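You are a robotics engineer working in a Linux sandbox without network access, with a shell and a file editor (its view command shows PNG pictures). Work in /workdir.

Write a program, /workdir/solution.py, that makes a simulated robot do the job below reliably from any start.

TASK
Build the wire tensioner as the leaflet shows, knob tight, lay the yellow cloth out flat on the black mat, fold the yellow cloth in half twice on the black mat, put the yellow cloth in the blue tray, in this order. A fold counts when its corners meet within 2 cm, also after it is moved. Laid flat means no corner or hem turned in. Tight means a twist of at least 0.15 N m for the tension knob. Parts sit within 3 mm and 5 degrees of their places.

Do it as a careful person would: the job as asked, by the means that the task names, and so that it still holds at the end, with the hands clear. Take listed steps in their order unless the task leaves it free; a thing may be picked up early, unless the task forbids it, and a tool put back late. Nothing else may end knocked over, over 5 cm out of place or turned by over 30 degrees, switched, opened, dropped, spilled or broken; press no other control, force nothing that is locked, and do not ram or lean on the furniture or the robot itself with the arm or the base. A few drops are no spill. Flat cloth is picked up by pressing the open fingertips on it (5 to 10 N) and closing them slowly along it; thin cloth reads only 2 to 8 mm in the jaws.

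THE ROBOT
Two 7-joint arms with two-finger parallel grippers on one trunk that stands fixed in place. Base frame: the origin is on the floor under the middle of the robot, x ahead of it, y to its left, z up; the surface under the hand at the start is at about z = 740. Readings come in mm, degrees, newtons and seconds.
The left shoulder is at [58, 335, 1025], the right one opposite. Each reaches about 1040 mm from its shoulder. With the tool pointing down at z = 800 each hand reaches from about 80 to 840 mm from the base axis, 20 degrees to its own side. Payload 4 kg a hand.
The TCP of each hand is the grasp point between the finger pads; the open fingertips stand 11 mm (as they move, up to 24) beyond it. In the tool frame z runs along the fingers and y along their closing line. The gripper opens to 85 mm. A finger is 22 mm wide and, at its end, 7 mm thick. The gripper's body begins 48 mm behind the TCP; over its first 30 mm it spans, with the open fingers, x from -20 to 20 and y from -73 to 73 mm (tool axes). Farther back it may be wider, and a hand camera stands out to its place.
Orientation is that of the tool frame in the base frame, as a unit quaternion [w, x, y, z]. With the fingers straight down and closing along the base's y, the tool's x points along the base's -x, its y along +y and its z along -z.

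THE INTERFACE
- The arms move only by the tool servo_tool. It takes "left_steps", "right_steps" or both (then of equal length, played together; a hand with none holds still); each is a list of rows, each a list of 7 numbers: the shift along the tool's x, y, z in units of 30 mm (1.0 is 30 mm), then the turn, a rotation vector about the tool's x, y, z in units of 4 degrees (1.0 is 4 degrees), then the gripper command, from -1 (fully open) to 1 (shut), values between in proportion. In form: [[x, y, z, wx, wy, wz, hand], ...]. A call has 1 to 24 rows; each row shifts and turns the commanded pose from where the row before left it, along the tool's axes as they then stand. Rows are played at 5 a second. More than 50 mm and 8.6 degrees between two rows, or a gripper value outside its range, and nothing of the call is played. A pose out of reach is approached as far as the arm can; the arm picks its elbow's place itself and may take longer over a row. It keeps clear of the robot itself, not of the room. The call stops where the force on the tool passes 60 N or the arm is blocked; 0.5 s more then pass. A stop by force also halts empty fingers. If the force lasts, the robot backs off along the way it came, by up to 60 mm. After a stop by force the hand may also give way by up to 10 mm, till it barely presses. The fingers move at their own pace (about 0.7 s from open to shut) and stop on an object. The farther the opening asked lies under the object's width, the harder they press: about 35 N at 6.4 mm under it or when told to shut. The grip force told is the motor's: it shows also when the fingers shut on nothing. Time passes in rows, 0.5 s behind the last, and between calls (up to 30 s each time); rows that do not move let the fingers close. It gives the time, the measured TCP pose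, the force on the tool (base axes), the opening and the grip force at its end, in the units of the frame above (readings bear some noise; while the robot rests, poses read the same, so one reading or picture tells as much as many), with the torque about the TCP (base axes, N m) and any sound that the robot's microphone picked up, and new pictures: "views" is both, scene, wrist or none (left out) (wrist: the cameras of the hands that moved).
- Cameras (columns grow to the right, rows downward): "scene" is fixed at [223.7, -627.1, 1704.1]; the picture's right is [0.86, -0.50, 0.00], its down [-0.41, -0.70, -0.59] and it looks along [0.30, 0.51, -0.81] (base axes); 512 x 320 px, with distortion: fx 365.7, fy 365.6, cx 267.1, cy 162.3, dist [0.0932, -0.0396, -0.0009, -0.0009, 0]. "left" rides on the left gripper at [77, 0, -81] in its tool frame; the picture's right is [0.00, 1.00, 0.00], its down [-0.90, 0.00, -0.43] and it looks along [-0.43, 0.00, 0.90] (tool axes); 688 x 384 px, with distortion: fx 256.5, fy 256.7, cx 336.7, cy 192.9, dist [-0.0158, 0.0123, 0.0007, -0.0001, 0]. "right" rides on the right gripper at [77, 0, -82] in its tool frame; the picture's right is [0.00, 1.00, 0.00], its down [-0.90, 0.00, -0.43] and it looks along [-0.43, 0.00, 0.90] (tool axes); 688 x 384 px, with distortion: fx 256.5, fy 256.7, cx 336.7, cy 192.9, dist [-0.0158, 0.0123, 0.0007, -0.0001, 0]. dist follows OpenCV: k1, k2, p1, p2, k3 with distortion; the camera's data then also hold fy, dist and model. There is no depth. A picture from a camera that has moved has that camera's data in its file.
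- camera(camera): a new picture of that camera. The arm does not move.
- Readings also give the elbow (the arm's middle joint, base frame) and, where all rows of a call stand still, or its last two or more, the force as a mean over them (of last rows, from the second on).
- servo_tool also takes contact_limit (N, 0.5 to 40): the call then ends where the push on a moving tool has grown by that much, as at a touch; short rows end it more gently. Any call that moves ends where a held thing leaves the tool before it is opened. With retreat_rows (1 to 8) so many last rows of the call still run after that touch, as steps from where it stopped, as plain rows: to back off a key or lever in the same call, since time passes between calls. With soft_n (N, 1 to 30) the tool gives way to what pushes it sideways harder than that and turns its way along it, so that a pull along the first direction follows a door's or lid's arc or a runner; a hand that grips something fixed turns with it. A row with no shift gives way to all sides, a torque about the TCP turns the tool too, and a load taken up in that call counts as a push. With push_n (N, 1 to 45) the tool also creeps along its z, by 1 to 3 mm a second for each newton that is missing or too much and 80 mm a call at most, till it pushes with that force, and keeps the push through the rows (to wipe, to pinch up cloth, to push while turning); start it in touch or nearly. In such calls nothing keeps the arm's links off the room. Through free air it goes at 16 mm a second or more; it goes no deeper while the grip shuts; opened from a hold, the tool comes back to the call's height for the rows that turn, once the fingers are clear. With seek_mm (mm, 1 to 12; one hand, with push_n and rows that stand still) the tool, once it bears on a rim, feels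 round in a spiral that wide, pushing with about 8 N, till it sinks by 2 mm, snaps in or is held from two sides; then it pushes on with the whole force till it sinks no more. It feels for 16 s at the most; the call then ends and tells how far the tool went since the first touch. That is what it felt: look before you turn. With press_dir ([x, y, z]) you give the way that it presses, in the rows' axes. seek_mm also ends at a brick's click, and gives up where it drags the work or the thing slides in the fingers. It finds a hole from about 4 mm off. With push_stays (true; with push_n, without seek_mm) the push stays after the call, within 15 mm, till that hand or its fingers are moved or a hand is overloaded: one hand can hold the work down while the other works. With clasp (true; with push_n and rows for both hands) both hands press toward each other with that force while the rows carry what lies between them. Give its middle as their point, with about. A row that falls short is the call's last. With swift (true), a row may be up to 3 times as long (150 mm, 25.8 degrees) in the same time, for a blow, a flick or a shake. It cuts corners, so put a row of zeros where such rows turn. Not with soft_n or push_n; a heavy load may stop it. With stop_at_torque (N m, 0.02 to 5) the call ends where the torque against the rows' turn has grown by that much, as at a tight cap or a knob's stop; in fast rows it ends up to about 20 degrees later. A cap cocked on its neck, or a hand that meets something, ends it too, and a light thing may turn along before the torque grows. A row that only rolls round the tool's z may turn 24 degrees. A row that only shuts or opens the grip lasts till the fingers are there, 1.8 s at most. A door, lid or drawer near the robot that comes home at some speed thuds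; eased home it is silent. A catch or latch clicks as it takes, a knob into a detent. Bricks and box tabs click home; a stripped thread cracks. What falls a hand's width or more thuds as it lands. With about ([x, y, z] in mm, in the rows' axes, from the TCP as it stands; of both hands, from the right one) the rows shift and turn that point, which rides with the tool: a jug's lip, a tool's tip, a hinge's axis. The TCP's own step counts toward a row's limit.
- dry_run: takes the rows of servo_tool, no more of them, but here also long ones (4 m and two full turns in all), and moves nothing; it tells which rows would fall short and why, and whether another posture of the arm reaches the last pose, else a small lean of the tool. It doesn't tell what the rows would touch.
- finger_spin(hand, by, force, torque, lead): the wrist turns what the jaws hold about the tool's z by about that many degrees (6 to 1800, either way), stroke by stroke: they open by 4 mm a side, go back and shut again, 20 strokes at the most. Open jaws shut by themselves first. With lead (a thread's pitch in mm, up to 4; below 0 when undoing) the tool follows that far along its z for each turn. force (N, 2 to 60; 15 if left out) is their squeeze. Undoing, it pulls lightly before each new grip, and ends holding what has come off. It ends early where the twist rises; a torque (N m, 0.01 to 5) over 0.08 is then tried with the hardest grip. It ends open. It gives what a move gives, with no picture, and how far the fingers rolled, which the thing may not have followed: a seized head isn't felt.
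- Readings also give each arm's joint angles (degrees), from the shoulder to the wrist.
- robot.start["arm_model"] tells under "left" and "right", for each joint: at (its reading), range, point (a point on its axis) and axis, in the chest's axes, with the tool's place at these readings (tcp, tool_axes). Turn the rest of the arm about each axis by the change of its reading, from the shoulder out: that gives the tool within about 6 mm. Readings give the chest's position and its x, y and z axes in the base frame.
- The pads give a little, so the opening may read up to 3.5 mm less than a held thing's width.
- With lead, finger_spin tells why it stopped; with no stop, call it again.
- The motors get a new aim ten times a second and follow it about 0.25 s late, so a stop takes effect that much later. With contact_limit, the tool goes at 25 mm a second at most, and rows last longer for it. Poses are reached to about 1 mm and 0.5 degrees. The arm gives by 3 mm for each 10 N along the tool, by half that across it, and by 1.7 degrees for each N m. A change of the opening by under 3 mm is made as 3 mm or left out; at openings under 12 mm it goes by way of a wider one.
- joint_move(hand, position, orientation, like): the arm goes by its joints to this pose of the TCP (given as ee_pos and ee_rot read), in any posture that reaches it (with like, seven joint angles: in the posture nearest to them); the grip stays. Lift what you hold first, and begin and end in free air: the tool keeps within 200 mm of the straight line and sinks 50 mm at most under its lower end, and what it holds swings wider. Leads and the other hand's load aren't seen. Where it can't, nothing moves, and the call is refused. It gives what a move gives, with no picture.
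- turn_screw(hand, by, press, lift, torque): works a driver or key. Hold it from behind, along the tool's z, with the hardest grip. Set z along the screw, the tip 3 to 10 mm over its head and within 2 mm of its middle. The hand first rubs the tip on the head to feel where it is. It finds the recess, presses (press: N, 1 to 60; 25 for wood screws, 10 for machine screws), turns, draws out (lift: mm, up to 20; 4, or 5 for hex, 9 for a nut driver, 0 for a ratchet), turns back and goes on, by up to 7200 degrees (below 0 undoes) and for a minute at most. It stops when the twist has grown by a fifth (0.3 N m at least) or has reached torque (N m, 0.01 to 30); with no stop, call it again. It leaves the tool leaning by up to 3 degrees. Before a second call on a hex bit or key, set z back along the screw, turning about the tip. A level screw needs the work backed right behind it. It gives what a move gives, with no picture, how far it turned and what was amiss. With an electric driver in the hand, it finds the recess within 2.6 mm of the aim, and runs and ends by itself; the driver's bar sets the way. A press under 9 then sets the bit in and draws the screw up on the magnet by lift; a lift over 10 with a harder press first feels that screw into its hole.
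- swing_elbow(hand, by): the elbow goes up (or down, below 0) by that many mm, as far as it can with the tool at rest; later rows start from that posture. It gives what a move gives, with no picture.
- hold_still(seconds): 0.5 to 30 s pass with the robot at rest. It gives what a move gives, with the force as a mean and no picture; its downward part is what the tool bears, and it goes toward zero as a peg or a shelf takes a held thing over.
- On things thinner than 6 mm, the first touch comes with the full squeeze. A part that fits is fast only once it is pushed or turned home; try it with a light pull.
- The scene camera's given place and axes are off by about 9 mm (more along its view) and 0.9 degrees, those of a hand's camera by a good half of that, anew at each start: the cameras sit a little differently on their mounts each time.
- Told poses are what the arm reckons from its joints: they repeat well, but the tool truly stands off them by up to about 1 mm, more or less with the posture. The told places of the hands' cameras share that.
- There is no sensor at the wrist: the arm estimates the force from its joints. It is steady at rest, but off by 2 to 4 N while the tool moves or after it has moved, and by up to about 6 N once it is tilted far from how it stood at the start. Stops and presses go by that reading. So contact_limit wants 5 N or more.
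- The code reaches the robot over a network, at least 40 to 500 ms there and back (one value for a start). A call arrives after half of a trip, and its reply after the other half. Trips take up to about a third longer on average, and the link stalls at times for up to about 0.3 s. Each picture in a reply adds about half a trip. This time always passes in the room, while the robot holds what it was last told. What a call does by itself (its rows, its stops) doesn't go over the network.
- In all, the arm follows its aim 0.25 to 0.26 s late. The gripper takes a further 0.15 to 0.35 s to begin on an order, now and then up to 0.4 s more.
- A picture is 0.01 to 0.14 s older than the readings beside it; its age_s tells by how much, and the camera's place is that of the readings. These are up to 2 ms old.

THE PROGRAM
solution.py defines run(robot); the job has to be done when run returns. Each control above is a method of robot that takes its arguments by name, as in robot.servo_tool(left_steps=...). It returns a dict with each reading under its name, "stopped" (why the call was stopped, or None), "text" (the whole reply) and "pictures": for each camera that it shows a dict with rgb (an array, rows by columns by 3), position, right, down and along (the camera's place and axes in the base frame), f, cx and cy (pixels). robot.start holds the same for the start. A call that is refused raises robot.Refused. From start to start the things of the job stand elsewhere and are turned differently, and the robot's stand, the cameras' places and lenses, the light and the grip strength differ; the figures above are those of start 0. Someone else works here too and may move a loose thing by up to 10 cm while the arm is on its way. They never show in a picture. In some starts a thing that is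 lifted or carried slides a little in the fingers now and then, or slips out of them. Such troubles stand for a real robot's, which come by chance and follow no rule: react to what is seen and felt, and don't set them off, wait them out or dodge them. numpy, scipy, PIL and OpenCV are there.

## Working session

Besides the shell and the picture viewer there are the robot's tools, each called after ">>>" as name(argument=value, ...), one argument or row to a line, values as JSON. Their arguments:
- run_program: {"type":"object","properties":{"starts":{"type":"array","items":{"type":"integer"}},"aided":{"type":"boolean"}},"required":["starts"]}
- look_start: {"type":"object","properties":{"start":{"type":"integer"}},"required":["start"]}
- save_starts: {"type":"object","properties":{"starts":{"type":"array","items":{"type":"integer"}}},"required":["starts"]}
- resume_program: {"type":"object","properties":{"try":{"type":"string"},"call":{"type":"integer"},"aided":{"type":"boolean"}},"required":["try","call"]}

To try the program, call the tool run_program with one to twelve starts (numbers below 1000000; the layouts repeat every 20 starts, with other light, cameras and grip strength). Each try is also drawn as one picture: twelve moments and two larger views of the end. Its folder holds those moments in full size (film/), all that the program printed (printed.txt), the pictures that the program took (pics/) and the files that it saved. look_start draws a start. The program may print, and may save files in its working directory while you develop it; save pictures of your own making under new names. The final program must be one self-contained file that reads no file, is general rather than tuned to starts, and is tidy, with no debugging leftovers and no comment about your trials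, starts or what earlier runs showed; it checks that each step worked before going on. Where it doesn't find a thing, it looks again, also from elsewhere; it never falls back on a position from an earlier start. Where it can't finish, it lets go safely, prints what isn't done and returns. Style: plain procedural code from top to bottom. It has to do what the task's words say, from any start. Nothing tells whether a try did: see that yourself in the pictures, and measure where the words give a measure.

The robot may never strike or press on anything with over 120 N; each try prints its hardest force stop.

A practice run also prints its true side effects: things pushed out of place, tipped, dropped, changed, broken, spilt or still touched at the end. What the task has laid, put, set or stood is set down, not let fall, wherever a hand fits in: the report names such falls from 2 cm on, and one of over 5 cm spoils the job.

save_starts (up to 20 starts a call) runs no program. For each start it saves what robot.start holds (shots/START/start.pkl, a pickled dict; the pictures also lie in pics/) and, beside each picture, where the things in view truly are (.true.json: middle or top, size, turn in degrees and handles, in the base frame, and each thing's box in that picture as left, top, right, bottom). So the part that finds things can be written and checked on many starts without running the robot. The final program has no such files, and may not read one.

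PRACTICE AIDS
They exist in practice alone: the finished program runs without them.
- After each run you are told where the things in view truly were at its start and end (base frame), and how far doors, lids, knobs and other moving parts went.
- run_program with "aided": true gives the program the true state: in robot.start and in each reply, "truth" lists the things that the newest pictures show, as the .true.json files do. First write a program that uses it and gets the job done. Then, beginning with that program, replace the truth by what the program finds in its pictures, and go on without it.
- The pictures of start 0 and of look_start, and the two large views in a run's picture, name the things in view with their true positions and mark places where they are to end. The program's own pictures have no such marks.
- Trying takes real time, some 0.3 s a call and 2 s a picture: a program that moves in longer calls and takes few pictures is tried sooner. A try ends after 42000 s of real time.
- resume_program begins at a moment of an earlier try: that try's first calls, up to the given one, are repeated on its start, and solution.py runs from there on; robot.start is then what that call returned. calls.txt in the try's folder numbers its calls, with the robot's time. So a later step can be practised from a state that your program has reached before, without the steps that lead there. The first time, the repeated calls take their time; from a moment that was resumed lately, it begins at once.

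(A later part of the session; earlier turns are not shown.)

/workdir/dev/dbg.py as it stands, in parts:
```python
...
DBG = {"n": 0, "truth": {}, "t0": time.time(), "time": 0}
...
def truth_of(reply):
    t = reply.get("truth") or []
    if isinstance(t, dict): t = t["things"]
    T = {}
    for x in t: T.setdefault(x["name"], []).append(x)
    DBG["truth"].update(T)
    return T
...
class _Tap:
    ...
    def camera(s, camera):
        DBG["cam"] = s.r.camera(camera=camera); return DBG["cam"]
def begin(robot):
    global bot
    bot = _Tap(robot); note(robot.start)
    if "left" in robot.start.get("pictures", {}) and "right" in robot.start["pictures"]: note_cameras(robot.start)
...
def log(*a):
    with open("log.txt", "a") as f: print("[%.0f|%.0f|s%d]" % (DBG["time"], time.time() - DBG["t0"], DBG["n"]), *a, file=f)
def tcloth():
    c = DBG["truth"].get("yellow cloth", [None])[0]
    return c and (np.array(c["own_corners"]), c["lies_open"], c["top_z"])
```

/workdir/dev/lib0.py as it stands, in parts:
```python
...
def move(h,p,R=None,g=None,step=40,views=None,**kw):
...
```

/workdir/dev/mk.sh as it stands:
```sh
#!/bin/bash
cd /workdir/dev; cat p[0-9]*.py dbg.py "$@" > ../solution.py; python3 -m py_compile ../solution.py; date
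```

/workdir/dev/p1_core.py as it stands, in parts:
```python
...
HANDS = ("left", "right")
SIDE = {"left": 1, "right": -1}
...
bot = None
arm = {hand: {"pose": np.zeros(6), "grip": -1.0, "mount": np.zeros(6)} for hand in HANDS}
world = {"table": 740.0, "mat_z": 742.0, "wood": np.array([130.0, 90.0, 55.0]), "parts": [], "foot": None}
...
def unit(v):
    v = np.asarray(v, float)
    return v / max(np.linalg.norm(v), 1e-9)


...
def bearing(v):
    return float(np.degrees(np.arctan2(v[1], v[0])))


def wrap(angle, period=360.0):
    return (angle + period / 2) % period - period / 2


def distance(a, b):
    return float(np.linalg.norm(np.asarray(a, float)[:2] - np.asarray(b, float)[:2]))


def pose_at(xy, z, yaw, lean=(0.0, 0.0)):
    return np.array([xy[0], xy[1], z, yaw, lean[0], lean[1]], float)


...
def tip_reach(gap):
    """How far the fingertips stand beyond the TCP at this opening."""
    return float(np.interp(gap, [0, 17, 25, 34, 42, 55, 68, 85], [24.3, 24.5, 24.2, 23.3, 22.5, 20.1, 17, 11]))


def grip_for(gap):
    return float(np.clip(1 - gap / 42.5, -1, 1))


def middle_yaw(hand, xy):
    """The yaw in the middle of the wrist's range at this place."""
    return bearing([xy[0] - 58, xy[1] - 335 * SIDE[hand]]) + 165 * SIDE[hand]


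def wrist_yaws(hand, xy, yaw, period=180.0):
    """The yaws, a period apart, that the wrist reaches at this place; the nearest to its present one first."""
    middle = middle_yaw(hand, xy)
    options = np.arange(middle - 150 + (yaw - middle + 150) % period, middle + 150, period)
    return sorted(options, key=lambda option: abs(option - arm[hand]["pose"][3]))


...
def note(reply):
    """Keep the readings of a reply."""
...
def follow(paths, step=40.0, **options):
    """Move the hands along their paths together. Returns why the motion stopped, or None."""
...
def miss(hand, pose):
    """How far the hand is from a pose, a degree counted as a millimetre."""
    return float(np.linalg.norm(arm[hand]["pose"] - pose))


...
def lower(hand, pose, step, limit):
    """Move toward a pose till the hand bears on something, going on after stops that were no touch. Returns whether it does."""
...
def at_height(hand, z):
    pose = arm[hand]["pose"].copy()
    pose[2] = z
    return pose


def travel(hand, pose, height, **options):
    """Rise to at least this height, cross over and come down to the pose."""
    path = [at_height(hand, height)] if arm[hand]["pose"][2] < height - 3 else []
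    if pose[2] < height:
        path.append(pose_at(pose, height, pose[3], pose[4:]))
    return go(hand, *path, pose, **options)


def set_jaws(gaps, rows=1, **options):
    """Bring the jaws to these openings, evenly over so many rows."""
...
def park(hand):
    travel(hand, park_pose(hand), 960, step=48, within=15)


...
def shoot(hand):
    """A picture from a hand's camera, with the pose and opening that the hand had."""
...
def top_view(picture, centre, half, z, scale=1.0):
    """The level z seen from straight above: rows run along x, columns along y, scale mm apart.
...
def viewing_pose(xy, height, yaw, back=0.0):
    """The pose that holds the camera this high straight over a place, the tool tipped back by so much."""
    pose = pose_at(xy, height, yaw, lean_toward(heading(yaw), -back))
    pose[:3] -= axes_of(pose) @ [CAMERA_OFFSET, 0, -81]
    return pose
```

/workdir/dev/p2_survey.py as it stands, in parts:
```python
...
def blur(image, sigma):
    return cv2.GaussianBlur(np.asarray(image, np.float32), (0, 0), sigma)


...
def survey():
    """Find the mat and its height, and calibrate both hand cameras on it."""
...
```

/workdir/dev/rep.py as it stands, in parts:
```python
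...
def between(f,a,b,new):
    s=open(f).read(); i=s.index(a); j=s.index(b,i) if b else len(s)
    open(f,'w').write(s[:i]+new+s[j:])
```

```bash
cd /workdir/dev; cat p4_tensioner.py
```

```text
# ---------------------------------------------------------------- building the tensioner

def over_stud():
    """The TCP height at which a held part clears the stud."""
    return world["table"] + STUD_HEIGHT + 42


def remember(picture, centre, half):
    """Update the lists of loose parts and the foot's place from a picture."""
    seen = parts_in(picture, centre, half)
    world["foot"] = foot_in(picture, centre, half) or world["foot"]
    if world["foot"]:
        seen = [part for part in seen if distance(part["top"], world["foot"]["middle"]) > 30]
    world["parts"] = distinct(seen + world["parts"])
    return seen


def search_table(wide):
    """Look over the table beside the mat for the foot and the loose parts; if wide, over the mat and farther out too."""
    spots = [(-90, -250), (90, -250), (90, -430), (-90, -430)]
    if wide:
        spots = [(0, 100), (0, -80)] + spots[:3] + [(60, -580), (-120, -580)] + spots[3:]
    world["parts"], tall = [], []
    arm["right"]["grip"] = -1.0
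    for spot in spots:
        xy = world["mat"]["middle"] + spot
        travel("right", viewing_pose(xy, world["table"] + 330, -90, 15), over_stud() + 60, step=48, within=15)
        picture = shoot("right")
        remember(picture, xy + (0, -60), 300)
        rgb, valid, origin = top_view(picture, xy + (200, 0), 240, world["table"], 4.0)
        pale = valid & is_paper(rgb) & (rgb[..., 0] > rgb[..., 2])
        tall.append(origin + 4.0 * np.argwhere(opened(closed(pale, 3), 9))[::5])
    tall = np.vstack(tall)
    world["leaflet"] = tall[tall[:, 0] > world["mat"]["middle"][0] + 100]
    log("search", [(p["kind"], p["top"][:2].round().tolist(), round(p["score"], 2)) for p in world["parts"]], world["foot"], len(world["leaflet"]))


def room_for_hand(xy, yaw, gap, low_things, tall_things):
    """The least distance from the fingers to low things, and from the hand's body and camera to tall ones."""
    room = 40.0
    shapes = [(low_things, (0, 0), (11, gap / 2 + 9)), (tall_things, (0, 0), (22, gap / 2 + 38)),
              (tall_things, (0, 0), (42, 42)), (tall_things, (-65, 0), (35, 25))]
    for things, middle, half_sides in shapes:
        for points, radius in things:
            if len(points):
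                offsets = np.atleast_2d(points)[:, :2] - xy[:2]
                local = np.column_stack([offsets @ heading(yaw), offsets @ heading(yaw + 90)]) - middle
                beyond = np.abs(local) - half_sides
                outside = np.linalg.norm(np.maximum(beyond, 0), axis=1) + np.minimum(beyond.max(1), 0)
                room = min(room, outside.min() - radius)
    return room


def plate_points():
    foot = world["foot"]
    along, across = heading(foot["yaw"]), heading(foot["yaw"] + 90)
    return [foot["middle"] + a * along + b * across for a in np.linspace(-50, 50, 7) for b in np.linspace(-40, 40, 6)]


def foot_obstacles():
    """The foot's plate, and its stud and the two places where its eyelet may stand."""
    middle, along = world["foot"]["middle"], heading(world["foot"]["yaw"])
    return [(plate_points(), 2)], [([middle], 8), ([middle + 42 * along, middle - 42 * along], 0)]


def picking_yaw(part, gap):
    """The yaw that leaves the most room round the hand at this part; of equally good ones, one that needs little turning."""
    low, tall = foot_obstacles()
    low += [([other["top"]], other["radius"]) for other in world["parts"] if distance(other["top"], part["top"]) > 15]
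    tall.append((world["leaflet"], -25))
    target = stacking_yaw()
    return max(wrist_yaws("right", part["top"], 0.0, 10.0),
               key=lambda yaw: min(room_for_hand(part["top"], yaw, gap, low, tall), 18) - 0.02 * abs(yaw - target))


def stacking_yaw():
    """A yaw that keeps the fingers off the foot's eyelet and the camera off the leaflet."""
    foot = world["foot"]
    options = [(yaw, off) for off in (-25, 0, 25) for yaw in wrist_yaws("right", foot["middle"], foot["yaw"] + off)]
    return max(options, key=lambda o: min(room_for_hand(foot["middle"], o[0], 55, [], [(world["leaflet"], -25)]), 25)
               - 0.05 * abs(o[0] + 80) - 0.15 * abs(o[1]))[0]


def inspect_part(part, gap):
    """Look at a part from straight above. Returns it as now seen, with the yaw to take it at, or None if it is gone."""
    for _ in range(3):
        yaw = picking_yaw(part, gap)
        travel("right", viewing_pose(part["top"][:2] - 10 * heading(yaw), over_stud() + 81, yaw), over_stud())
        world["parts"] = [other for other in world["parts"] if distance(other["top"], part["top"]) > 25]
        seen = [other for other in remember(shoot("right"), part["top"], 150) if other["kind"] == part["kind"]]
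        if not seen:
            return None
        before, part = part, min(seen, key=lambda other: distance(other["top"], part["top"]))
        if distance(part["top"], before["top"]) < 15:
            return dict(part, yaw=yaw)
    return None


def holding(kind):
    """Whether the right hand presses on something as wide as this part."""
    shape = PARTS[kind]
    return -min(shape["squeeze"] - 1, 6) < arm["right"]["gap"] - 2 * shape["radius"] < 3 and arm["right"]["squeeze"] > 2


def rim_seen(picture, kind, top):
    """Whether the picture shows the rim of such a part round this point."""
    found, _, quality = fit_circle(picture, top, PARTS[kind]["radius"], 2.0, 0.0)
    log("rim", kind, found - top, quality)
    return quality > 0.52


def take_part(part, gap):
    """Grip a part low down by its rim and lift it. Returns where its top's middle lies in the tool frame, or None."""
    shape = PARTS[part["kind"]]
    floor = part["top"][2] - shape["height"]
    grasp = pose_at(part["top"], floor + 1.5 + tip_reach(2 * shape["radius"] - 2), part["yaw"])
    travel("right", pose_at(grasp, grasp[2] + shape["height"] + 6, grasp[3]), over_stud(), within=1.5)
    held = None
    if rim_seen(shoot("right"), part["kind"], part["top"]):
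        lower("right", grasp, 5, 9)
        if arm["right"]["pose"][2] < grasp[2] + 2.5:
            set_jaws({"right": 2 * shape["radius"] - shape["squeeze"]})
            pose = arm["right"]["pose"]
            log("gripped", part["kind"], arm["right"]["gap"], arm["right"]["squeeze"], pose - grasp, arm["right"]["force"])
            held = axes_of(pose).T @ (part["top"] - pose[:3]) * [1, 0, 1]
    if held is not None and holding(part["kind"]):
        go("right", at_height("right", grasp[2] + 12), step=12, within=8)
    else:
        set_jaws({"right": gap})
    go("right", at_height("right", over_stud()))
    return held if holding(part["kind"]) else None


def fetch(kind):
    """Find a part of this kind and pick it up. Returns where its top's middle lies in the tool frame."""
    gap = 2 * PARTS[kind]["radius"] + 16
    searches = 0
    for _ in range(10):
        known = [part for part in world["parts"] if part["kind"] == kind]
        if not known:
            if searches == 2:
                break
            search_table(wide=searches > 0)
            searches += 1
            continue
        arm["right"]["grip"] = grip_for(gap)
        part = inspect_part(known[0], gap)
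        held = take_part(part, gap) if part else None
        if held is not None:
            world["parts"] = [other for other in world["parts"] if distance(other["top"], part["top"]) > 15]
            return held
    raise Trouble("the %s could not be found and picked up" % kind)


def stud_in(picture):
    """Keep the stud's top and direction from a picture taken straight above it. Returns whether it was seen."""
    foot = world["foot"]
    under = [surface_under(point) for point in plate_points()]
    floor = np.mean([np.mean(under), np.max(under)])
    base, _, sure = fit_circle(picture, with_z(foot["middle"], floor + HUB_HEIGHT), HUB_RADIUS, 3.0, 0.0)
    base = base if sure > 0.5 else with_z(foot["middle"], base[2])
    fits = [fit_circle(picture, with_z(base[:2] + shift, floor + STUD_HEIGHT), STUD_RADIUS, 1.5, 0.5)
            for shift in [np.zeros(2), *(2.8 * heading(np.arange(0, 360, 60)).T)]]
    top, _, quality = max(fits, key=lambda fit: fit[2])
    log("stud", foot["middle"], base, sure, top, quality, np.ptp(under))
    world["stud"] = top
    world["axis"] = unit(top - base) if np.ptp(under) else np.array([0.0, 0.0, 1.0])
    return quality > 0.55


def locate_stud():
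    """Look at the stud from straight above. Returns the picture."""
    for attempt in range(6):
        aim, yaw = world["foot"]["middle"], stacking_yaw()
        travel("right", viewing_pose(aim - (9 - 3 * attempt) * heading(yaw), over_stud() + 81, yaw), over_stud())
        picture = shoot("right")
        foot = foot_in(picture, aim, 190)
        if foot is None:
            go("right", viewing_pose(aim - 40 * heading(yaw), world["table"] + 340, yaw, 10), within=15)
            world["foot"] = foot_in(shoot("right"), aim, 260) or world["foot"]
            continue
        world["foot"] = foot
        if distance(foot["middle"], aim) < 6 and stud_in(picture):
            return picture
    raise Trouble("the stud of the tensioner's foot was not found")


def foot_in_place(picture):
    """Whether what this picture shows of the foot's plate lies where the plate was last seen."""
    green, origin = green_in(picture, world["foot"]["middle"], 130)
    depths = within_rectangle(origin + np.argwhere(largest(green)), world["foot"])
    log("in place", len(depths), (depths < -3).sum())
    return len(depths) > 1500 and np.mean(depths < -4) < 0.02


def held_as_seen(picture, kind, held):
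    """Where the held part's underside lies in the tool frame, by where this picture shows its rim and its hole."""
    shape, axes, tcp = PARTS[kind], axes_of(picture["pose"]), picture["pose"][:3]
    bevel = tcp + axes @ (held + [0, 0, 0.9])
    rgb, valid, origin = top_view(picture, bevel, 30, bevel[2], 0.5)
    field = edge_field(rgb, np.ones_like(valid), 1.2)
    field /= np.abs(field) + 0.3
    score = ring_response(field, 2 * shape["radius"]) + ring_response(field, 2 * shape["hole"])
    shifts = (with_z(origin + 0.5 * np.moveaxis(np.indices(score.shape), 0, -1), bevel[2]) - bevel) @ axes
    score *= (np.abs(shifts[..., 0]) < 9) & (np.abs(shifts[..., 1]) < 2.5)
    shift = shifts[np.unravel_index(score.argmax(), score.shape)] * [1, 1, 0]
    log("in hand", held, shift, score.max(), arm["right"]["gap"])
    trust = 0.0 if score.max() < 0.7 else 0.5 if np.linalg.norm(shift) < 2 else 1.0
    return held + trust * shift + [0, 0, shape["height"]]


def pose_on_stud(point, depth, yaw):
    """The pose, with the tool along the stud, that puts a point of the tool frame this far down the stud's axis."""
    axis = world["axis"]
    pose = pose_at((0, 0), 0, yaw, lean_toward(-axis, np.degrees(np.arccos(min(axis[2], 1.0)))))
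    pose[:3] = world["stud"] - depth * axis - axes_of(pose) @ point
    return pose


def depth_on_stud(point):
    pose = arm["right"]["pose"]
    return float((world["stud"] - pose[:3] - axes_of(pose) @ point) @ world["axis"])


def bring_over_stud(kind, held):
    """Hold the part just over the stud. Returns the middle of its underside in the tool frame, or None if it is lost."""
    for _ in range(4):
        picture = locate_stud() if holding(kind) else None
        if not holding(kind):
            return None
        under, yaw = held_as_seen(picture, kind, held), picture["pose"][3]
        go("right", pose_on_stud(under, -14, yaw), pose_on_stud(under, -6, yaw), within=0.7)
        picture = shoot("right")
        if holding(kind) and foot_in_place(picture):
            under = (under + held_as_seen(picture, kind, held)) / 2
            go("right", pose_on_stud(under, -4, yaw), within=0.6)
            return under
    raise Trouble("the %s could not be brought over the stud" % kind)


def thread_on(kind, held, seat):
    """Slide the held part down the stud, whose top stands seat above the stack, till it rests there or the palm is near."""
    for _ in range(4):
        under = bring_over_stud(kind, held)
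        if under is None:
            return
        yaw = arm["right"]["pose"][3]
        touched = lower("right", pose_on_stud(under, min(8, seat - 1.5), yaw), 2, 6)
        log("enter", touched, depth_on_stud(under), arm["right"]["force"])
        if touched and holding(kind) and depth_on_stud(under) < 3:
            before = arm["right"]["pose"].copy()
            hold("right", 5, push_n=8, seek_mm=4)
            log("seek", depth_on_stud(under), axes_of(before).T @ (arm["right"]["pose"] - before)[:3])
            under[:2] = (axes_of(arm["right"]["pose"]).T @ (world["stud"] - arm["right"]["pose"][:3]))[:2]
        if depth_on_stud(under) > 3 and holding(kind):
            goal = min(seat + 1.5, PALM_ROOM + under[2])
            touched = lower("right", pose_on_stud(under, goal, yaw), 5, 14)
            log("down", touched, depth_on_stud(under), seat, arm["right"]["force"])
            if depth_on_stud(under) > goal - 8 or not holding(kind):
                return
        go("right", at_height("right", over_stud()))
    raise Trouble("the %s does not go down the stud" % kind)


def on_stack(kind, seat):
    """Let go, rise and see whether such a part now lies on the stack."""
    set_jaws({"right": 2 * PARTS[kind]["radius"] + 14})
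    log("opened", arm["right"]["torque"][2])
    go("right", at_height("right", over_stud()))
    top = world["stud"] - (seat - PARTS[kind]["height"]) * world["axis"]
    for turn in (0, 180):
        yaw = wrist_yaws("right", top, arm["right"]["pose"][3] + turn, 360)[:1] or [arm["right"]["pose"][3]]
        go("right", pose_at(top, over_stud(), yaw[0]))
        if rim_seen(shoot("right"), kind, top):
            return True
    return False


def stroke_left():
    """How far the right wrist can still turn clockwise."""
    return arm["right"]["pose"][3] - middle_yaw("right", arm["right"]["pose"]) + 125


def turn_knob(angle, step, **options):
    """Turn the held knob, pressing on it so that the foot stays put. Returns whether it met a twist, and how far it went."""
    before = arm["right"]["pose"][3]
    stopped = roll("right", angle, step, push_n=10, **options)
    world["knob turned"] += before - arm["right"]["pose"][3]
    log("stroke", bool(stopped), round(before - arm["right"]["pose"][3]), round(world["knob turned"]), arm["right"]["pose"][:3], arm["right"]["force"], arm["right"]["torque"][2])
    return bool(stopped), before - arm["right"]["pose"][3]


def stack_part(kind, seat):
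    """Put a part of this kind on the stud, whose top stands seat above where the part comes to rest."""
    for _ in range(5):
        thread_on(kind, fetch(kind), seat)
        world["knob turned"] = 0.0
        if kind == KNOB and holding(kind):
            turn_knob(np.clip(stroke_left(), 24, 240), 12, stop_at_torque=0.45)
        if on_stack(kind, seat):
            return
    raise Trouble("the %s is not on the stud" % kind)


def grip_knob(seat):
    """Take the knob afresh where it now stands on the stud, with the wrist wound back for a full stroke."""
    depth = min(THREAD_START + THREAD_PITCH * world["knob turned"] / 360, seat)
    under = np.array([0.0, 0.0, tip_reach(31) + 0.5])
    yaw = middle_yaw("right", world["stud"]) + 115
    set_jaws({"right": 2 * PARTS[KNOB]["radius"] + 14})
    if yaw - arm["right"]["pose"][3] > 10:
        roll("right", arm["right"]["pose"][3] - yaw, 23)
    pose = pose_on_stud(under, depth, yaw)
    go("right", pose_at(pose, arm["right"]["pose"][2], yaw, pose[4:]), within=1.5)
    lower("right", pose, 5, 9)
    set_jaws({"right": 0})
    log("knob", arm["right"]["pose"] - pose, arm["right"]["gap"], arm["right"]["force"], arm["right"]["torque"][2])
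    if not holding(KNOB):
        raise Trouble("the knob could not be gripped on the stud")


def tighten_knob(seat):
    """Screw the knob down till the wrist feels it resist with well over the twist asked for."""
    full_travel = 360 * (seat - THREAD_START) / THREAD_PITCH
    grip_knob(seat)
    met = False
    for _ in range(60):
        near_seat = world["knob turned"] > full_travel - 360
        if world["knob turned"] > full_travel + 720:
            break
        if stroke_left() < 55:
            grip_knob(seat)
        if not (met and near_seat):
            met = turn_knob(min(stroke_left() - 25, 240), 12, stop_at_torque=0.3 if near_seat else 0.45)[0]
            continue
        met, went = turn_knob(24, 3, stop_at_torque=0.3)
        if met and went < 12:
            turn_knob(18, 2)
            loaded = arm["right"]["torque"][2]
            set_jaws({"right": 2 * PARTS[KNOB]["radius"] + 14})
            log("twist", loaded - arm["right"]["torque"][2])
            if loaded - arm["right"]["torque"][2] > 0.25 and on_stack(KNOB, seat):
                log(DBG["truth"].get(KNOB), DBG["truth"].get("tensioner foot"))
                return
            grip_knob(seat)
    raise Trouble("the knob is not tight")


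def build_tensioner():
    search_table(wide=False)
    if world["foot"] is None:
        search_table(wide=True)
    if world["foot"] is None:
        raise Trouble("the tensioner's foot was not found")
    seat = STUD_HEIGHT - HUB_HEIGHT
    for kind in LEAFLET_ORDER:
        stack_part(kind, seat)
        seat -= PARTS[kind]["height"]
    stack_part(KNOB, THREAD_START)
    tighten_knob(seat)
    park("right")
```

```bash
cd /workdir; ls runs; cat dev/e3.py dev/e4.py; cat dev/rep.py dev/mont.py; cat shots/0/pics/000_left.true.json | head -c 3000
```

```text
002_start1
003_start1
004_start1
005_start1
006_start11
006_start14
006_start2
006_start9
007_start11
007_start2
008_start11
008_start2
009_start11
009_start2
009_start5
009_start7
010_start5
011_start5
012_start5
013_start5
014_start0
014_start1
014_start10
014_start11
014_start12
014_start2
014_start3
014_start4
014_start6
014_start7
014_start8
014_start9
015_start0
015_start11
015_start13
015_start14
015_start15
015_start16
015_start17
015_start18
015_start19
015_start29
015_start4
015_start8
def run(robot):
    init(robot)
    T=things(robot.start)
    c=np.array(T['yellow cloth'][0]['centre']); m=np.array(T['black mat'][0]['top'])
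    move('left',[c[0],c[1],880],down(),g=gcmd(60))
    r=move('left',[c[0],c[1],785],down(),step=10); print(r['left_force'])
    snap('left','a0')
    r=grip('left',1,5); print(r['left_finger_gap'],r['left_force'])
    snap('left','a1')
    move('left',[c[0],c[1],900],step=20)
    cloth('scene','a2')
    move('left',[c[0],c[1],1130],step=25)
    move('left',[m[0],m[1]+100,1130],step=30)
    cloth('scene','a3')
    move('right',[m[0],m[1]-200,1000],down(90,50))
    cloth('right','a4')
    move('left',[m[0],m[1]+180,1000],step=25)
    cloth('right','a5')
    move('right',[m[0],m[1]-330,1100],down(90,30))
    move('left',[m[0],m[1]-100,790],step=20)
    cloth('scene','a6')
    grip('left',-0.5)
    move('left',[m[0],m[1]-100,900])
    move('left',[m[0]+30,m[1],1000])
    cloth('left','a7')
def run(robot):
    init(robot); upd(robot.hold_still(seconds=0.5)); S['grip']['left']=-0.5
    m=np.array([445,50.])
    a=np.array([531,191.]); da=np.array([-0.5,-0.86]); b=np.array([347,137.]); db=np.array([0.75,-0.66])
    pinch('left',a+da*25,-20)
    snap('left','b0')
    move('left',[*(a+da*25),800],step=15); cloth('left','b1')
    move('left',[480,260,900],down(0),step=20)
    move('right',[400,0,950],down(0))
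    c=cloth('right','b2')
def rep(f,*pairs):
    s=open(f).read()
    for a,b in zip(pairs[::2],pairs[1::2]):
        assert s.count(a)==1,(f,a,s.count(a))
        s=s.replace(a,b)
    open(f,'w').write(s)
def between(f,a,b,new):
    s=open(f).read(); i=s.index(a); j=s.index(b,i) if b else len(s)
    open(f,'w').write(s[:i]+new+s[j:])
import sys, cv2, numpy as np
def mont(files, out, cols=2, scale=1.0, rot=False, crop=None):
    ims=[]
    for f in files:
        im=cv2.imread(f) if isinstance(f,str) else f
        if crop: im=im[crop[1]:crop[3],crop[0]:crop[2]]
        if rot: im=im[::-1,::-1]
        im=cv2.resize(im,None,fx=scale,fy=scale,interpolation=cv2.INTER_CUBIC if scale>1 else cv2.INTER_AREA)
        if isinstance(f,str): cv2.putText(im,f.split('/')[-1][:-4],(3,14),0,0.5,(0,255,255),1)
        ims.append(im)
    H=max(i.shape[0] for i in ims); W=max(i.shape[1] for i in ims)
    ims=[cv2.copyMakeBorder(i,0,H-i.shape[0],0,W-i.shape[1],cv2.BORDER_CONSTANT) for i in ims]
    while len(ims)%cols: ims.append(np.zeros_like(ims[0]))
    cv2.imwrite(out,np.vstack([np.hstack(ims[r:r+cols]) for r in range(0,len(ims),cols)]))
if __name__=='__main__':
    import argparse
    a=argparse.ArgumentParser(); a.add_argument('files',nargs='+'); a.add_argument('-o',default='/workdir/tmp/m.png'); a.add_argument('-c',type=int,default=2); a.add_argument('-s',type=float,default=1); a.add_argument('-r',action='store_true'); a.add_argument('--crop',type=int,nargs=4)
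    a=a.parse_args(); mont(a.files,a.o,a.c,a.s,a.r,a.crop)
{"time_s": 0.0, "things": [{"name": "tensioner foot", "centre": [398.0, -181.0, 791.0], "size": [100.0, 80.0, 103.0], "yaw": -71.0, "tilt": 0, "foot_top_z": [740.0, 843.0], "box": [-25, 11, 38, 107]}, {"name": "pressure disc", "centre": [688.0, -153.0, 744.0], "size": [38.0, 38.0, 8.0], "yaw": 79.0, "tilt": 0, "foot_top_z": [740.0, 748.0], "box": [83, 236, 109, 256]}, {"name": "felt pad", "centre": [470.0, -303.0, 745.0], "size": [34.0, 34.0, 10.0], "yaw": 131.0, "tilt": 0, "foot_top_z": [740.0, 750.0]}, {"name": "felt pad", "centre": [611.0, -285.0, 745.0], "size": [34.0, 34.0, 10.0], "yaw": 156.0, "tilt": 0, "foot_top_z": [740.0, 750.0], "box": [-20, 199, 8, 220]}, {"name": "pressure disc", "centre": [634.0, -407.0, 744.0], "size": [38.0, 38.0, 8.0], "yaw": 159.0, "tilt": 0, "foot_top_z": [740.0, 748.0]}, {"name": "buffer sleeve", "centre": [743.0, -267.0, 751.0], "size": [22.0, 21.0, 22.0], "yaw": 164.0, "tilt": 0, "foot_top_z": [740.0, 762.0], "box": [27, 264, 54, 282]}, {"name": "thrust collar", "centre": [453.0, -411.0, 744.0], "size": [26.0, 26.0, 9.0], "yaw": 44.0, "tilt": 0, "foot_top_z": [740.0, 749.0]}, {"name": "tension knob", "centre": [607.0, -191.0, 748.0], "size": [34.0, 32.0, 16.0], "yaw": -126.0, "tilt": 0, "foot_top_z": [740.0, 756.0], "box": [32, 197, 66, 218]}, {"name": "yellow cloth", "centre": [811.0, 379.0, 760.0], "corners": [[903.0, 348.0, 746.0], [818.0, 478.0, 759.0], [708.0, 413.0, 745.0], [786.0, 278.0, 758.0]], "top_z": 798.0, "own_corners": [[813.0, 460.0, 781.0], [708.0, 413.0, 745.0], [788.0, 282.0, 776.0], [894.0, 334.0, 745.0]], "lies_open": 0.25, "box": [339, 255, 438, 339]}, {"name": "black mat", "top": [545.0, 100.0, 742.0], "size": [440.0, 420.0], "yaw": -90.0}, {"name": "tray",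 "top": [470.0, 471.0, 744.0], "size": [214.0, 234.0], "yaw": -89.0}, {"name": "blue tray", "centre": [470.0, 471.0, 752.0], "size": [220.0, 240.0, 25.0], "yaw": -89.0, "tilt": 0, "foot_top_z": [740.0, 765.0], "box": [389, 22, 592, 205]}]}
```

View /workdir/start0/pics/000_scene.png

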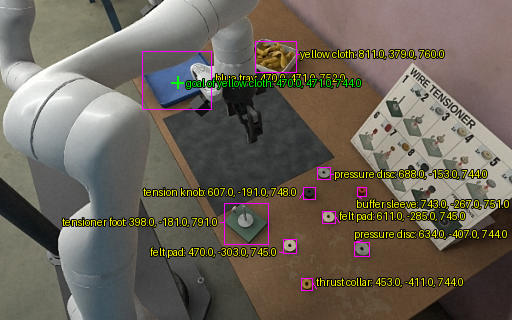

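```bash
cd /workdir; ls runs/004_start1 runs/005_start1 runs/004_start1/pics; cat runs/004_start1/printed.txt | cut -c1-300 | head -30; python3 dev/mont.py runs/004_start1/a[0-7]*.png runs/005_start1/b*.png -c 3 -s 0.75
```

```text
runs/004_start1:
a0.pkl
a0.png
a1.pkl
a1.png
a2.pkl
a2.png
a3.pkl
a3.png
a4.pkl
a4.png
a5.pkl
a5.png
a6.pkl
a6.png
a7.pkl
a7.png
calls.txt
film
film.png
pics
printed.txt
solution.py

runs/004_start1/pics:
000_left.json
000_left.png
000_right.json
000_right.png
000_scene.json
000_scene.png
004_left.json
004_left.png
007_left.json
007_left.png
009_scene.json
009_scene.png
013_scene.json
013_scene.png
015_right.json
015_right.png
018_right.json
018_right.png
022_scene.json
022_scene.png
027_left.json
027_left.png

runs/005_start1:
b0.pkl
b0.png
b1.pkl
b1.png
b2.pkl
b2.png
calls.txt
film
film.png
pics
printed.txt
solution.py
[-0.2, 0.0, -0.7]
3.2 [-0.6, -0.2, -0.5]
a2 {'centre': [604.0, 433.0, 806.0], 'top_z': 889.0, 'own_corners': [[649.0, 506.0, 769.0], [528.0, 477.0, 745.0], [613.0, 393.0, 745.0], [621.0, 374.0, 768.0]], 'lies_open': 0.19} gaps None None t None 102
a3 {'centre': [451.0, 145.0, 1008.0], 'top_z': 1118.0, 'own_corners': [[490.0, 187.0, 840.0], [408.0, 189.0, 882.0], [469.0, 129.0, 959.0], [450.0, 114.0, 989.0]], 'lies_open': 0.15} gaps None None t None 119
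a4 {'centre': [451.0, 147.0, 1008.0], 'top_z': 1118.0, 'own_corners': [[489.0, 197.0, 841.0], [408.0, 192.0, 882.0], [466.0, 131.0, 959.0], [450.0, 116.0, 989.0]], 'lies_open': 0.15} gaps None None t None 128
a5 {'centre': [447.0, 227.0, 880.0], 'top_z': 989.0, 'own_corners': [[491.0, 268.0, 747.0], [402.0, 268.0, 753.0], [463.0, 212.0, 830.0], [447.0, 200.0, 860.0]], 'lies_open': 0.14} gaps None None t None 134
a6 {'centre': [449.0, 23.0, 754.0], 'top_z': 780.0, 'own_corners': [[538.0, 167.0, 744.0], [346.0, 135.0, 743.0], [459.0, 49.0, 743.0], [447.0, -7.0, 747.0]], 'lies_open': 0.36} gaps None None t None 148
a7 {'centre': [452.0, 31.0, 755.0], 'top_z': 792.0, 'own_corners': [[531.0, 191.0, 747.0], [347.0, 137.0, 743.0], [464.0, 56.0, 743.0], [451.0, -1.0, 743.0]], 'lies_open': 0.37} gaps None None t None 156
```

View /workdir/tmp/m.png

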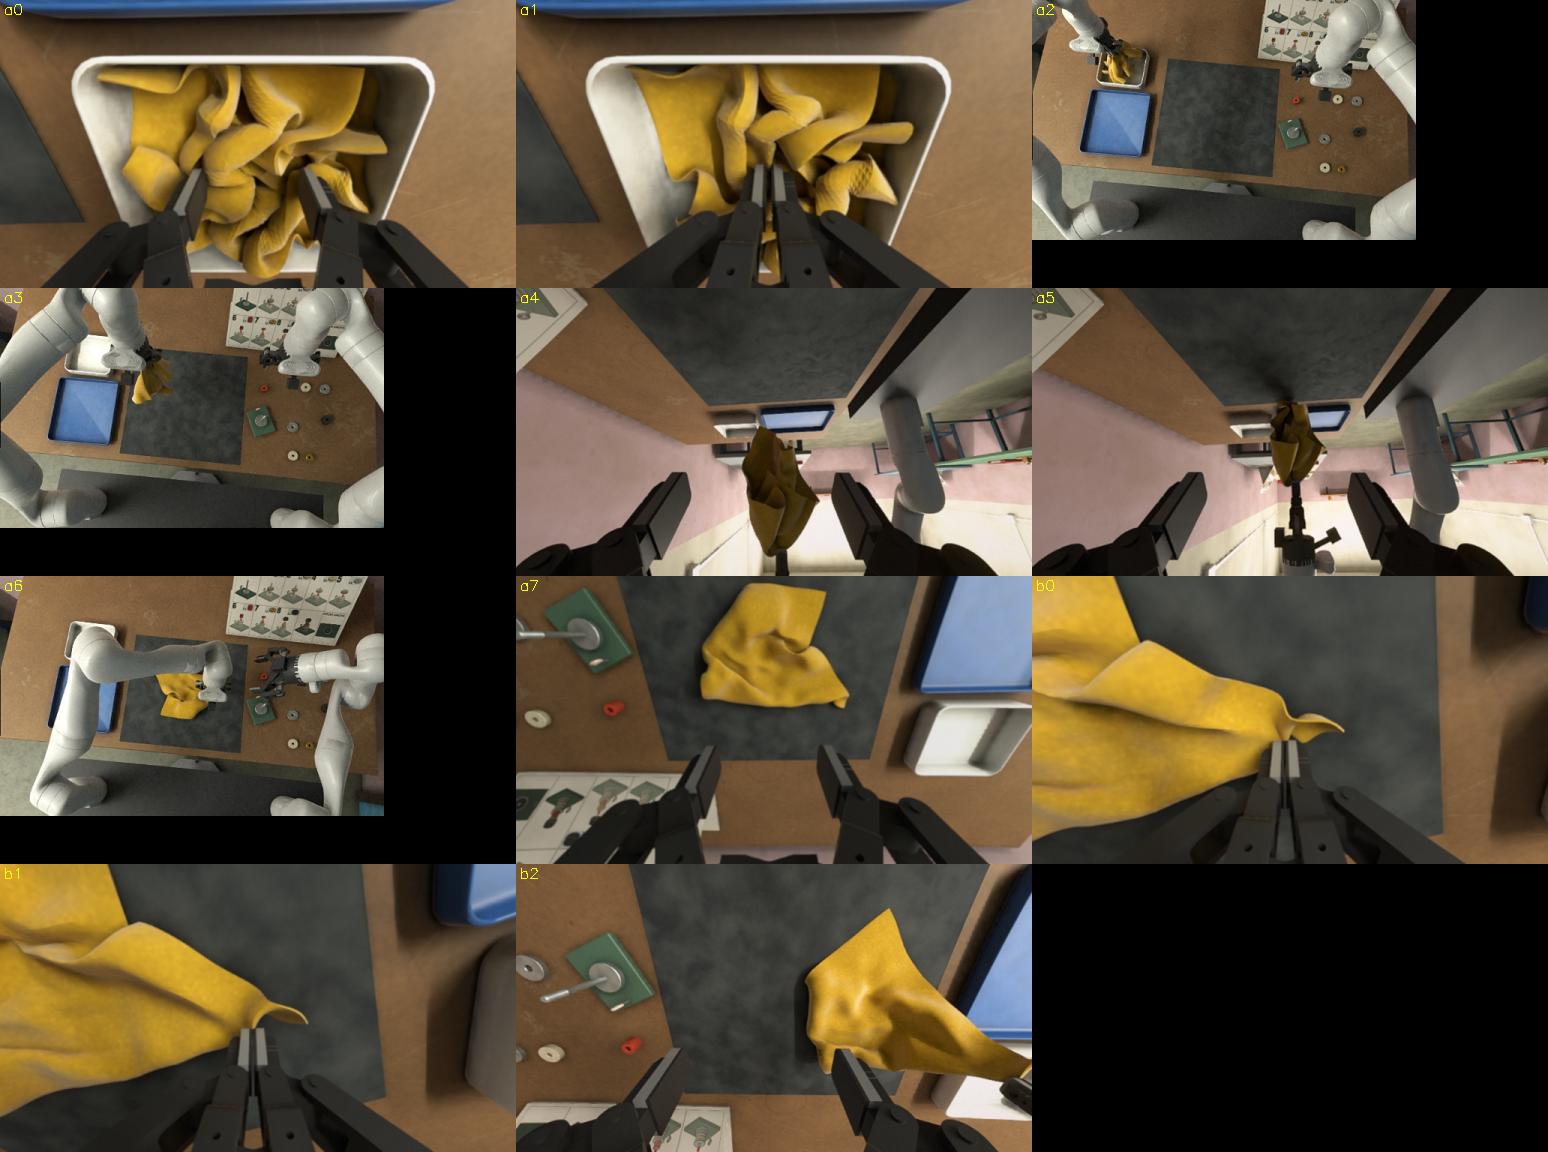

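```bash
cd /workdir/dev
python3 - <<'E'
import sys; sys.path.insert(0,'.')
from rep import *
between('p1_core.py','def go(hand, *path','def lower(','''def move(paths, step=40.0, within=4.0):
    """Move the hands through free air and make sure that they arrive. Returns whether they did."""
    ends = {hand: path[-1:] for hand, path in paths.items()}
    stopped = follow(paths, step)
    for _ in range(3):
        if stopped or all(miss(hand, ends[hand][0]) <= within for hand in paths):
            break
        stopped = follow(ends, step)
    return all(miss(hand, ends[hand][0]) <= max(within, 2.0) for hand in paths)


def go(hand, *path, **options):
    return move({hand: path}, **options)


''')
E
cat > p5_cloth.py <<'E'


# ---------------------------------------------------------------- seeing the cloth

CLOTH_SIDE = 300.0


def yellow_in(picture, centre, half, z, scale=1.0):
    """Where a top view is as yellow as the cloth, where it is valid, and the place of its first pixel."""
    rgb, valid, origin = top_view(picture, centre, half, z, scale)
    red, green, blue = np.moveaxis(blur(rgb, 0.8), -1, 0)
    wood = world["wood"]
    yellow = (green - blue > 22) & (np.log((green + 4) / (blue + 4)) > np.log((wood[1] + 4) / (wood[2] + 4)) + 0.3)
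    return yellow & valid, valid, origin


def overview_pose(hand):
    return viewing_pose(world["mat"]["middle"] + (0, 20 + 100 * SIDE[hand]), world["table"] + 360, 90 * SIDE[hand], 10)


def cross_over(poses, height, **options):
    """Bring the hands up to at least this height, across and down to their poses."""
    paths = {hand: [at_height(hand, max(height, arm[hand]["pose"][2])), pose_at(pose, max(height, pose[2]), pose[3], pose[4:]), pose]
             for hand, pose in poses.items()}
    return move(paths, **options)


def look_at_mat():
    for hand in HANDS:
        arm[hand]["grip"] = -1.0
    cross_over({hand: overview_pose(hand) for hand in HANDS}, 890, step=48, within=15)
    return [shoot(hand) for hand in HANDS]
E
cat > c1.py <<'E'
def variant(robot):
    return int(abs(robot.start["left_ee_pos"][0] * 10 + robot.start["right_ee_pos"][1] * 10))
def tlog(tag):
    c = tcloth(); log(tag, c[0].round().astype(int).tolist(), c[1], c[2], [round(arm[h]["gap"], 1) for h in HANDS])
def peek(tag, cam="scene"):
    r = bot.camera(camera=cam); truth_of(r); DBG["n"] += 1
    cv2.imwrite("s%03d_%s_%s.png" % (DBG["n"], cam[0], tag), r["pictures"][cam]["rgb"][..., ::-1]); tlog(tag)
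def pinch(spots, gap=36, rows=8, force=7):
    z = world["mat_z"] + tip_reach(gap)
    for h in spots: arm[h]["grip"] = grip_for(gap)
    cross_over({h: pose_at(xy, z + 25, yaw) for h, (xy, yaw) in spots.items()}, 880, step=48)
    follow({h: [pose_at(xy, z + 2, yaw)] for h, (xy, yaw) in spots.items()}, 10)
    steps = {h + "_steps": [[0.0] * 6 + [float(g)] for g in [arm[h]["grip"]] * 3 + list(np.linspace(arm[h]["grip"], 1, rows + 1)[1:]) + [1.0]] for h in spots}
    for h in spots: arm[h]["grip"] = 1.0
    note(bot.servo_tool(**steps, push_n=force))
    log("pinched", [(arm[h]["gap"], round(arm[h]["pose"][2] - world["mat_z"], 1), arm[h]["force"]) for h in spots])
def lay_one(h, length, way):
    m = world["mat"]["middle"] + (0, 30); z = world["mat_z"] + 24; yaw = arm[h]["pose"][3]
    a, b = m - way * np.array([210, 0]), m + way * np.array([190, 0])
    go(h, pose_at(m, z + length + 10, yaw), pose_at(a, z + length + 10, yaw), step=45, within=20)
    peek("hang")
    go(h, pose_at(a + (b - a) * 0.15, z + length - 30, yaw), pose_at(a + (b - a) * 0.8, z + 50, yaw), pose_at(b, z + 8, yaw), step=30, within=20)
    set_jaws({h: 40})
    go(h, at_height(h, 860))
def inward_of(pics_, c):
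    for p in pics_:
        y, v, o = yellow_in(p, c, 30, c[2])
        if v.mean() > 0.9:
            pts = np.argwhere(y) - 30.0; pts = pts[np.linalg.norm(pts, axis=1) < 30]
            if len(pts) > 30: return unit(pts.mean(0)), len(pts) / (np.pi * 900)
    return np.array([1.0, 0]), 1.0
def spread(spots, inward, way):
    m = world["mat"]["middle"] + (0, 30); z = world["mat_z"] + 24
    end = {}
    for h in HANDS:
        turn = wrap(bearing([-way, -SIDE[h]]) - bearing(inward[h]))
        opts = wrist_yaws(h, spots[h], bearing(inward[h]) + 90)
        yaw = min(opts, key=lambda y: max(abs(y - middle_yaw(h, spots[h])), abs(y + turn - middle_yaw(h, m + (0, 140 * SIDE[h])))) + 0.2 * abs(y - 90 * SIDE[h]))
        spots[h] = (spots[h], yaw); end[h] = yaw + turn
    log("spread", spots, end, way)
    pinch(spots)
    for h in HANDS: shoot(h, "pinched")
    def both(x, zz, half=132): return {h: pose_at(m + (way * x, half * SIDE[h]), z + zz, end[h]) for h in HANDS}
    def path(*ps): return {h: [p[h] for p in ps] for h in HANDS}
    move(path({h: at_height(h, z + 120) for h in HANDS}, both(0, 340, 120), both(-200, 340)), step=40, within=20)
    log("forces", arm["left"]["force"], arm["right"]["force"]); peek("hang2")
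    move(path(both(-160, 270), both(60, 60), both(130, 15), both(145, 4)), step=25, within=20)
    peek("laid2")
    set_jaws({h: 36 for h in HANDS}, 5)
    move(path({h: at_height(h, 860) for h in HANDS}))
def run(robot):
    begin(robot); V = variant(robot); rng = np.random.default_rng(V)
    survey(); park("right")
    m = world["mat"]["middle"]
    go("left", viewing_pose(m + (100, 330), 1200, 90, 10), step=48, within=15); shoot("left", "tub")
    c = np.array(DBG["truth"]["yellow cloth"][0]["centre"])[:2] + rng.uniform(-20, 20, 2)
    arm["left"]["grip"] = grip_for(50)
    travel("left", pose_at(c, 787, 90), 900); set_jaws({"left": 0}, 5); log("tub", arm["left"]["gap"])
    go("left", at_height("left", 1130), step=30, within=15)
    lay_one("left", 330, -1)
    for it in range(4):
        P = look_at_mat(); tlog("view")
        C, op, top = tcloth()
        if op > 0.97: break
        info = [inward_of(P, c) for c in C]
        free = [i for i in range(4) if info[i][1] < 0.42 and C[i][2] < 760]
        log("free", free, [round(i[1], 2) for i in info])
        pairs = [(i, (i + 1) % 4) for i in free if (i + 1) % 4 in free and distance(C[i], C[(i + 1) % 4]) > 170]
        if pairs:
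            i, j = min(pairs, key=lambda p: abs(info[p[0]][1] - 0.25) + abs(info[p[1]][1] - 0.25) + 0.3 * abs(unit(C[p[0]] - C[p[1]])[0]))
            if C[i][1] < C[j][1]: i, j = j, i
            inward = {"left": info[i][0], "right": info[j][0]}
            d = (C[i] - C[j])[:2]; n = np.array([d[1], -d[0]])
            way = -1 if (inward["left"] + inward["right"]) @ n > 0 else 1
            spread({"left": C[i][:2] + 20 * inward["left"], "right": C[j][:2] + 20 * inward["right"]}, inward, way)
        else:
            i = min(range(4), key=lambda i: info[i][1] + (C[i][2] - 742) / 100)
            h = "left" if C[i][1] > m[1] else "right"; o = "right" if h == "left" else "left"
            park(o)
            xy = C[i][:2] + 20 * info[i][0]
            pinch({h: (xy, wrist_yaws(h, xy, bearing(info[i][0]) + 90)[0])}); shoot(h, "pinched")
            lay_one(h, 410, 1 if info[i][0][0] < 0 else -1)
    else:
        look_at_mat(); tlog("view")
E
./mk.sh c1.py
```

```text
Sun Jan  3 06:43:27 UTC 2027
```

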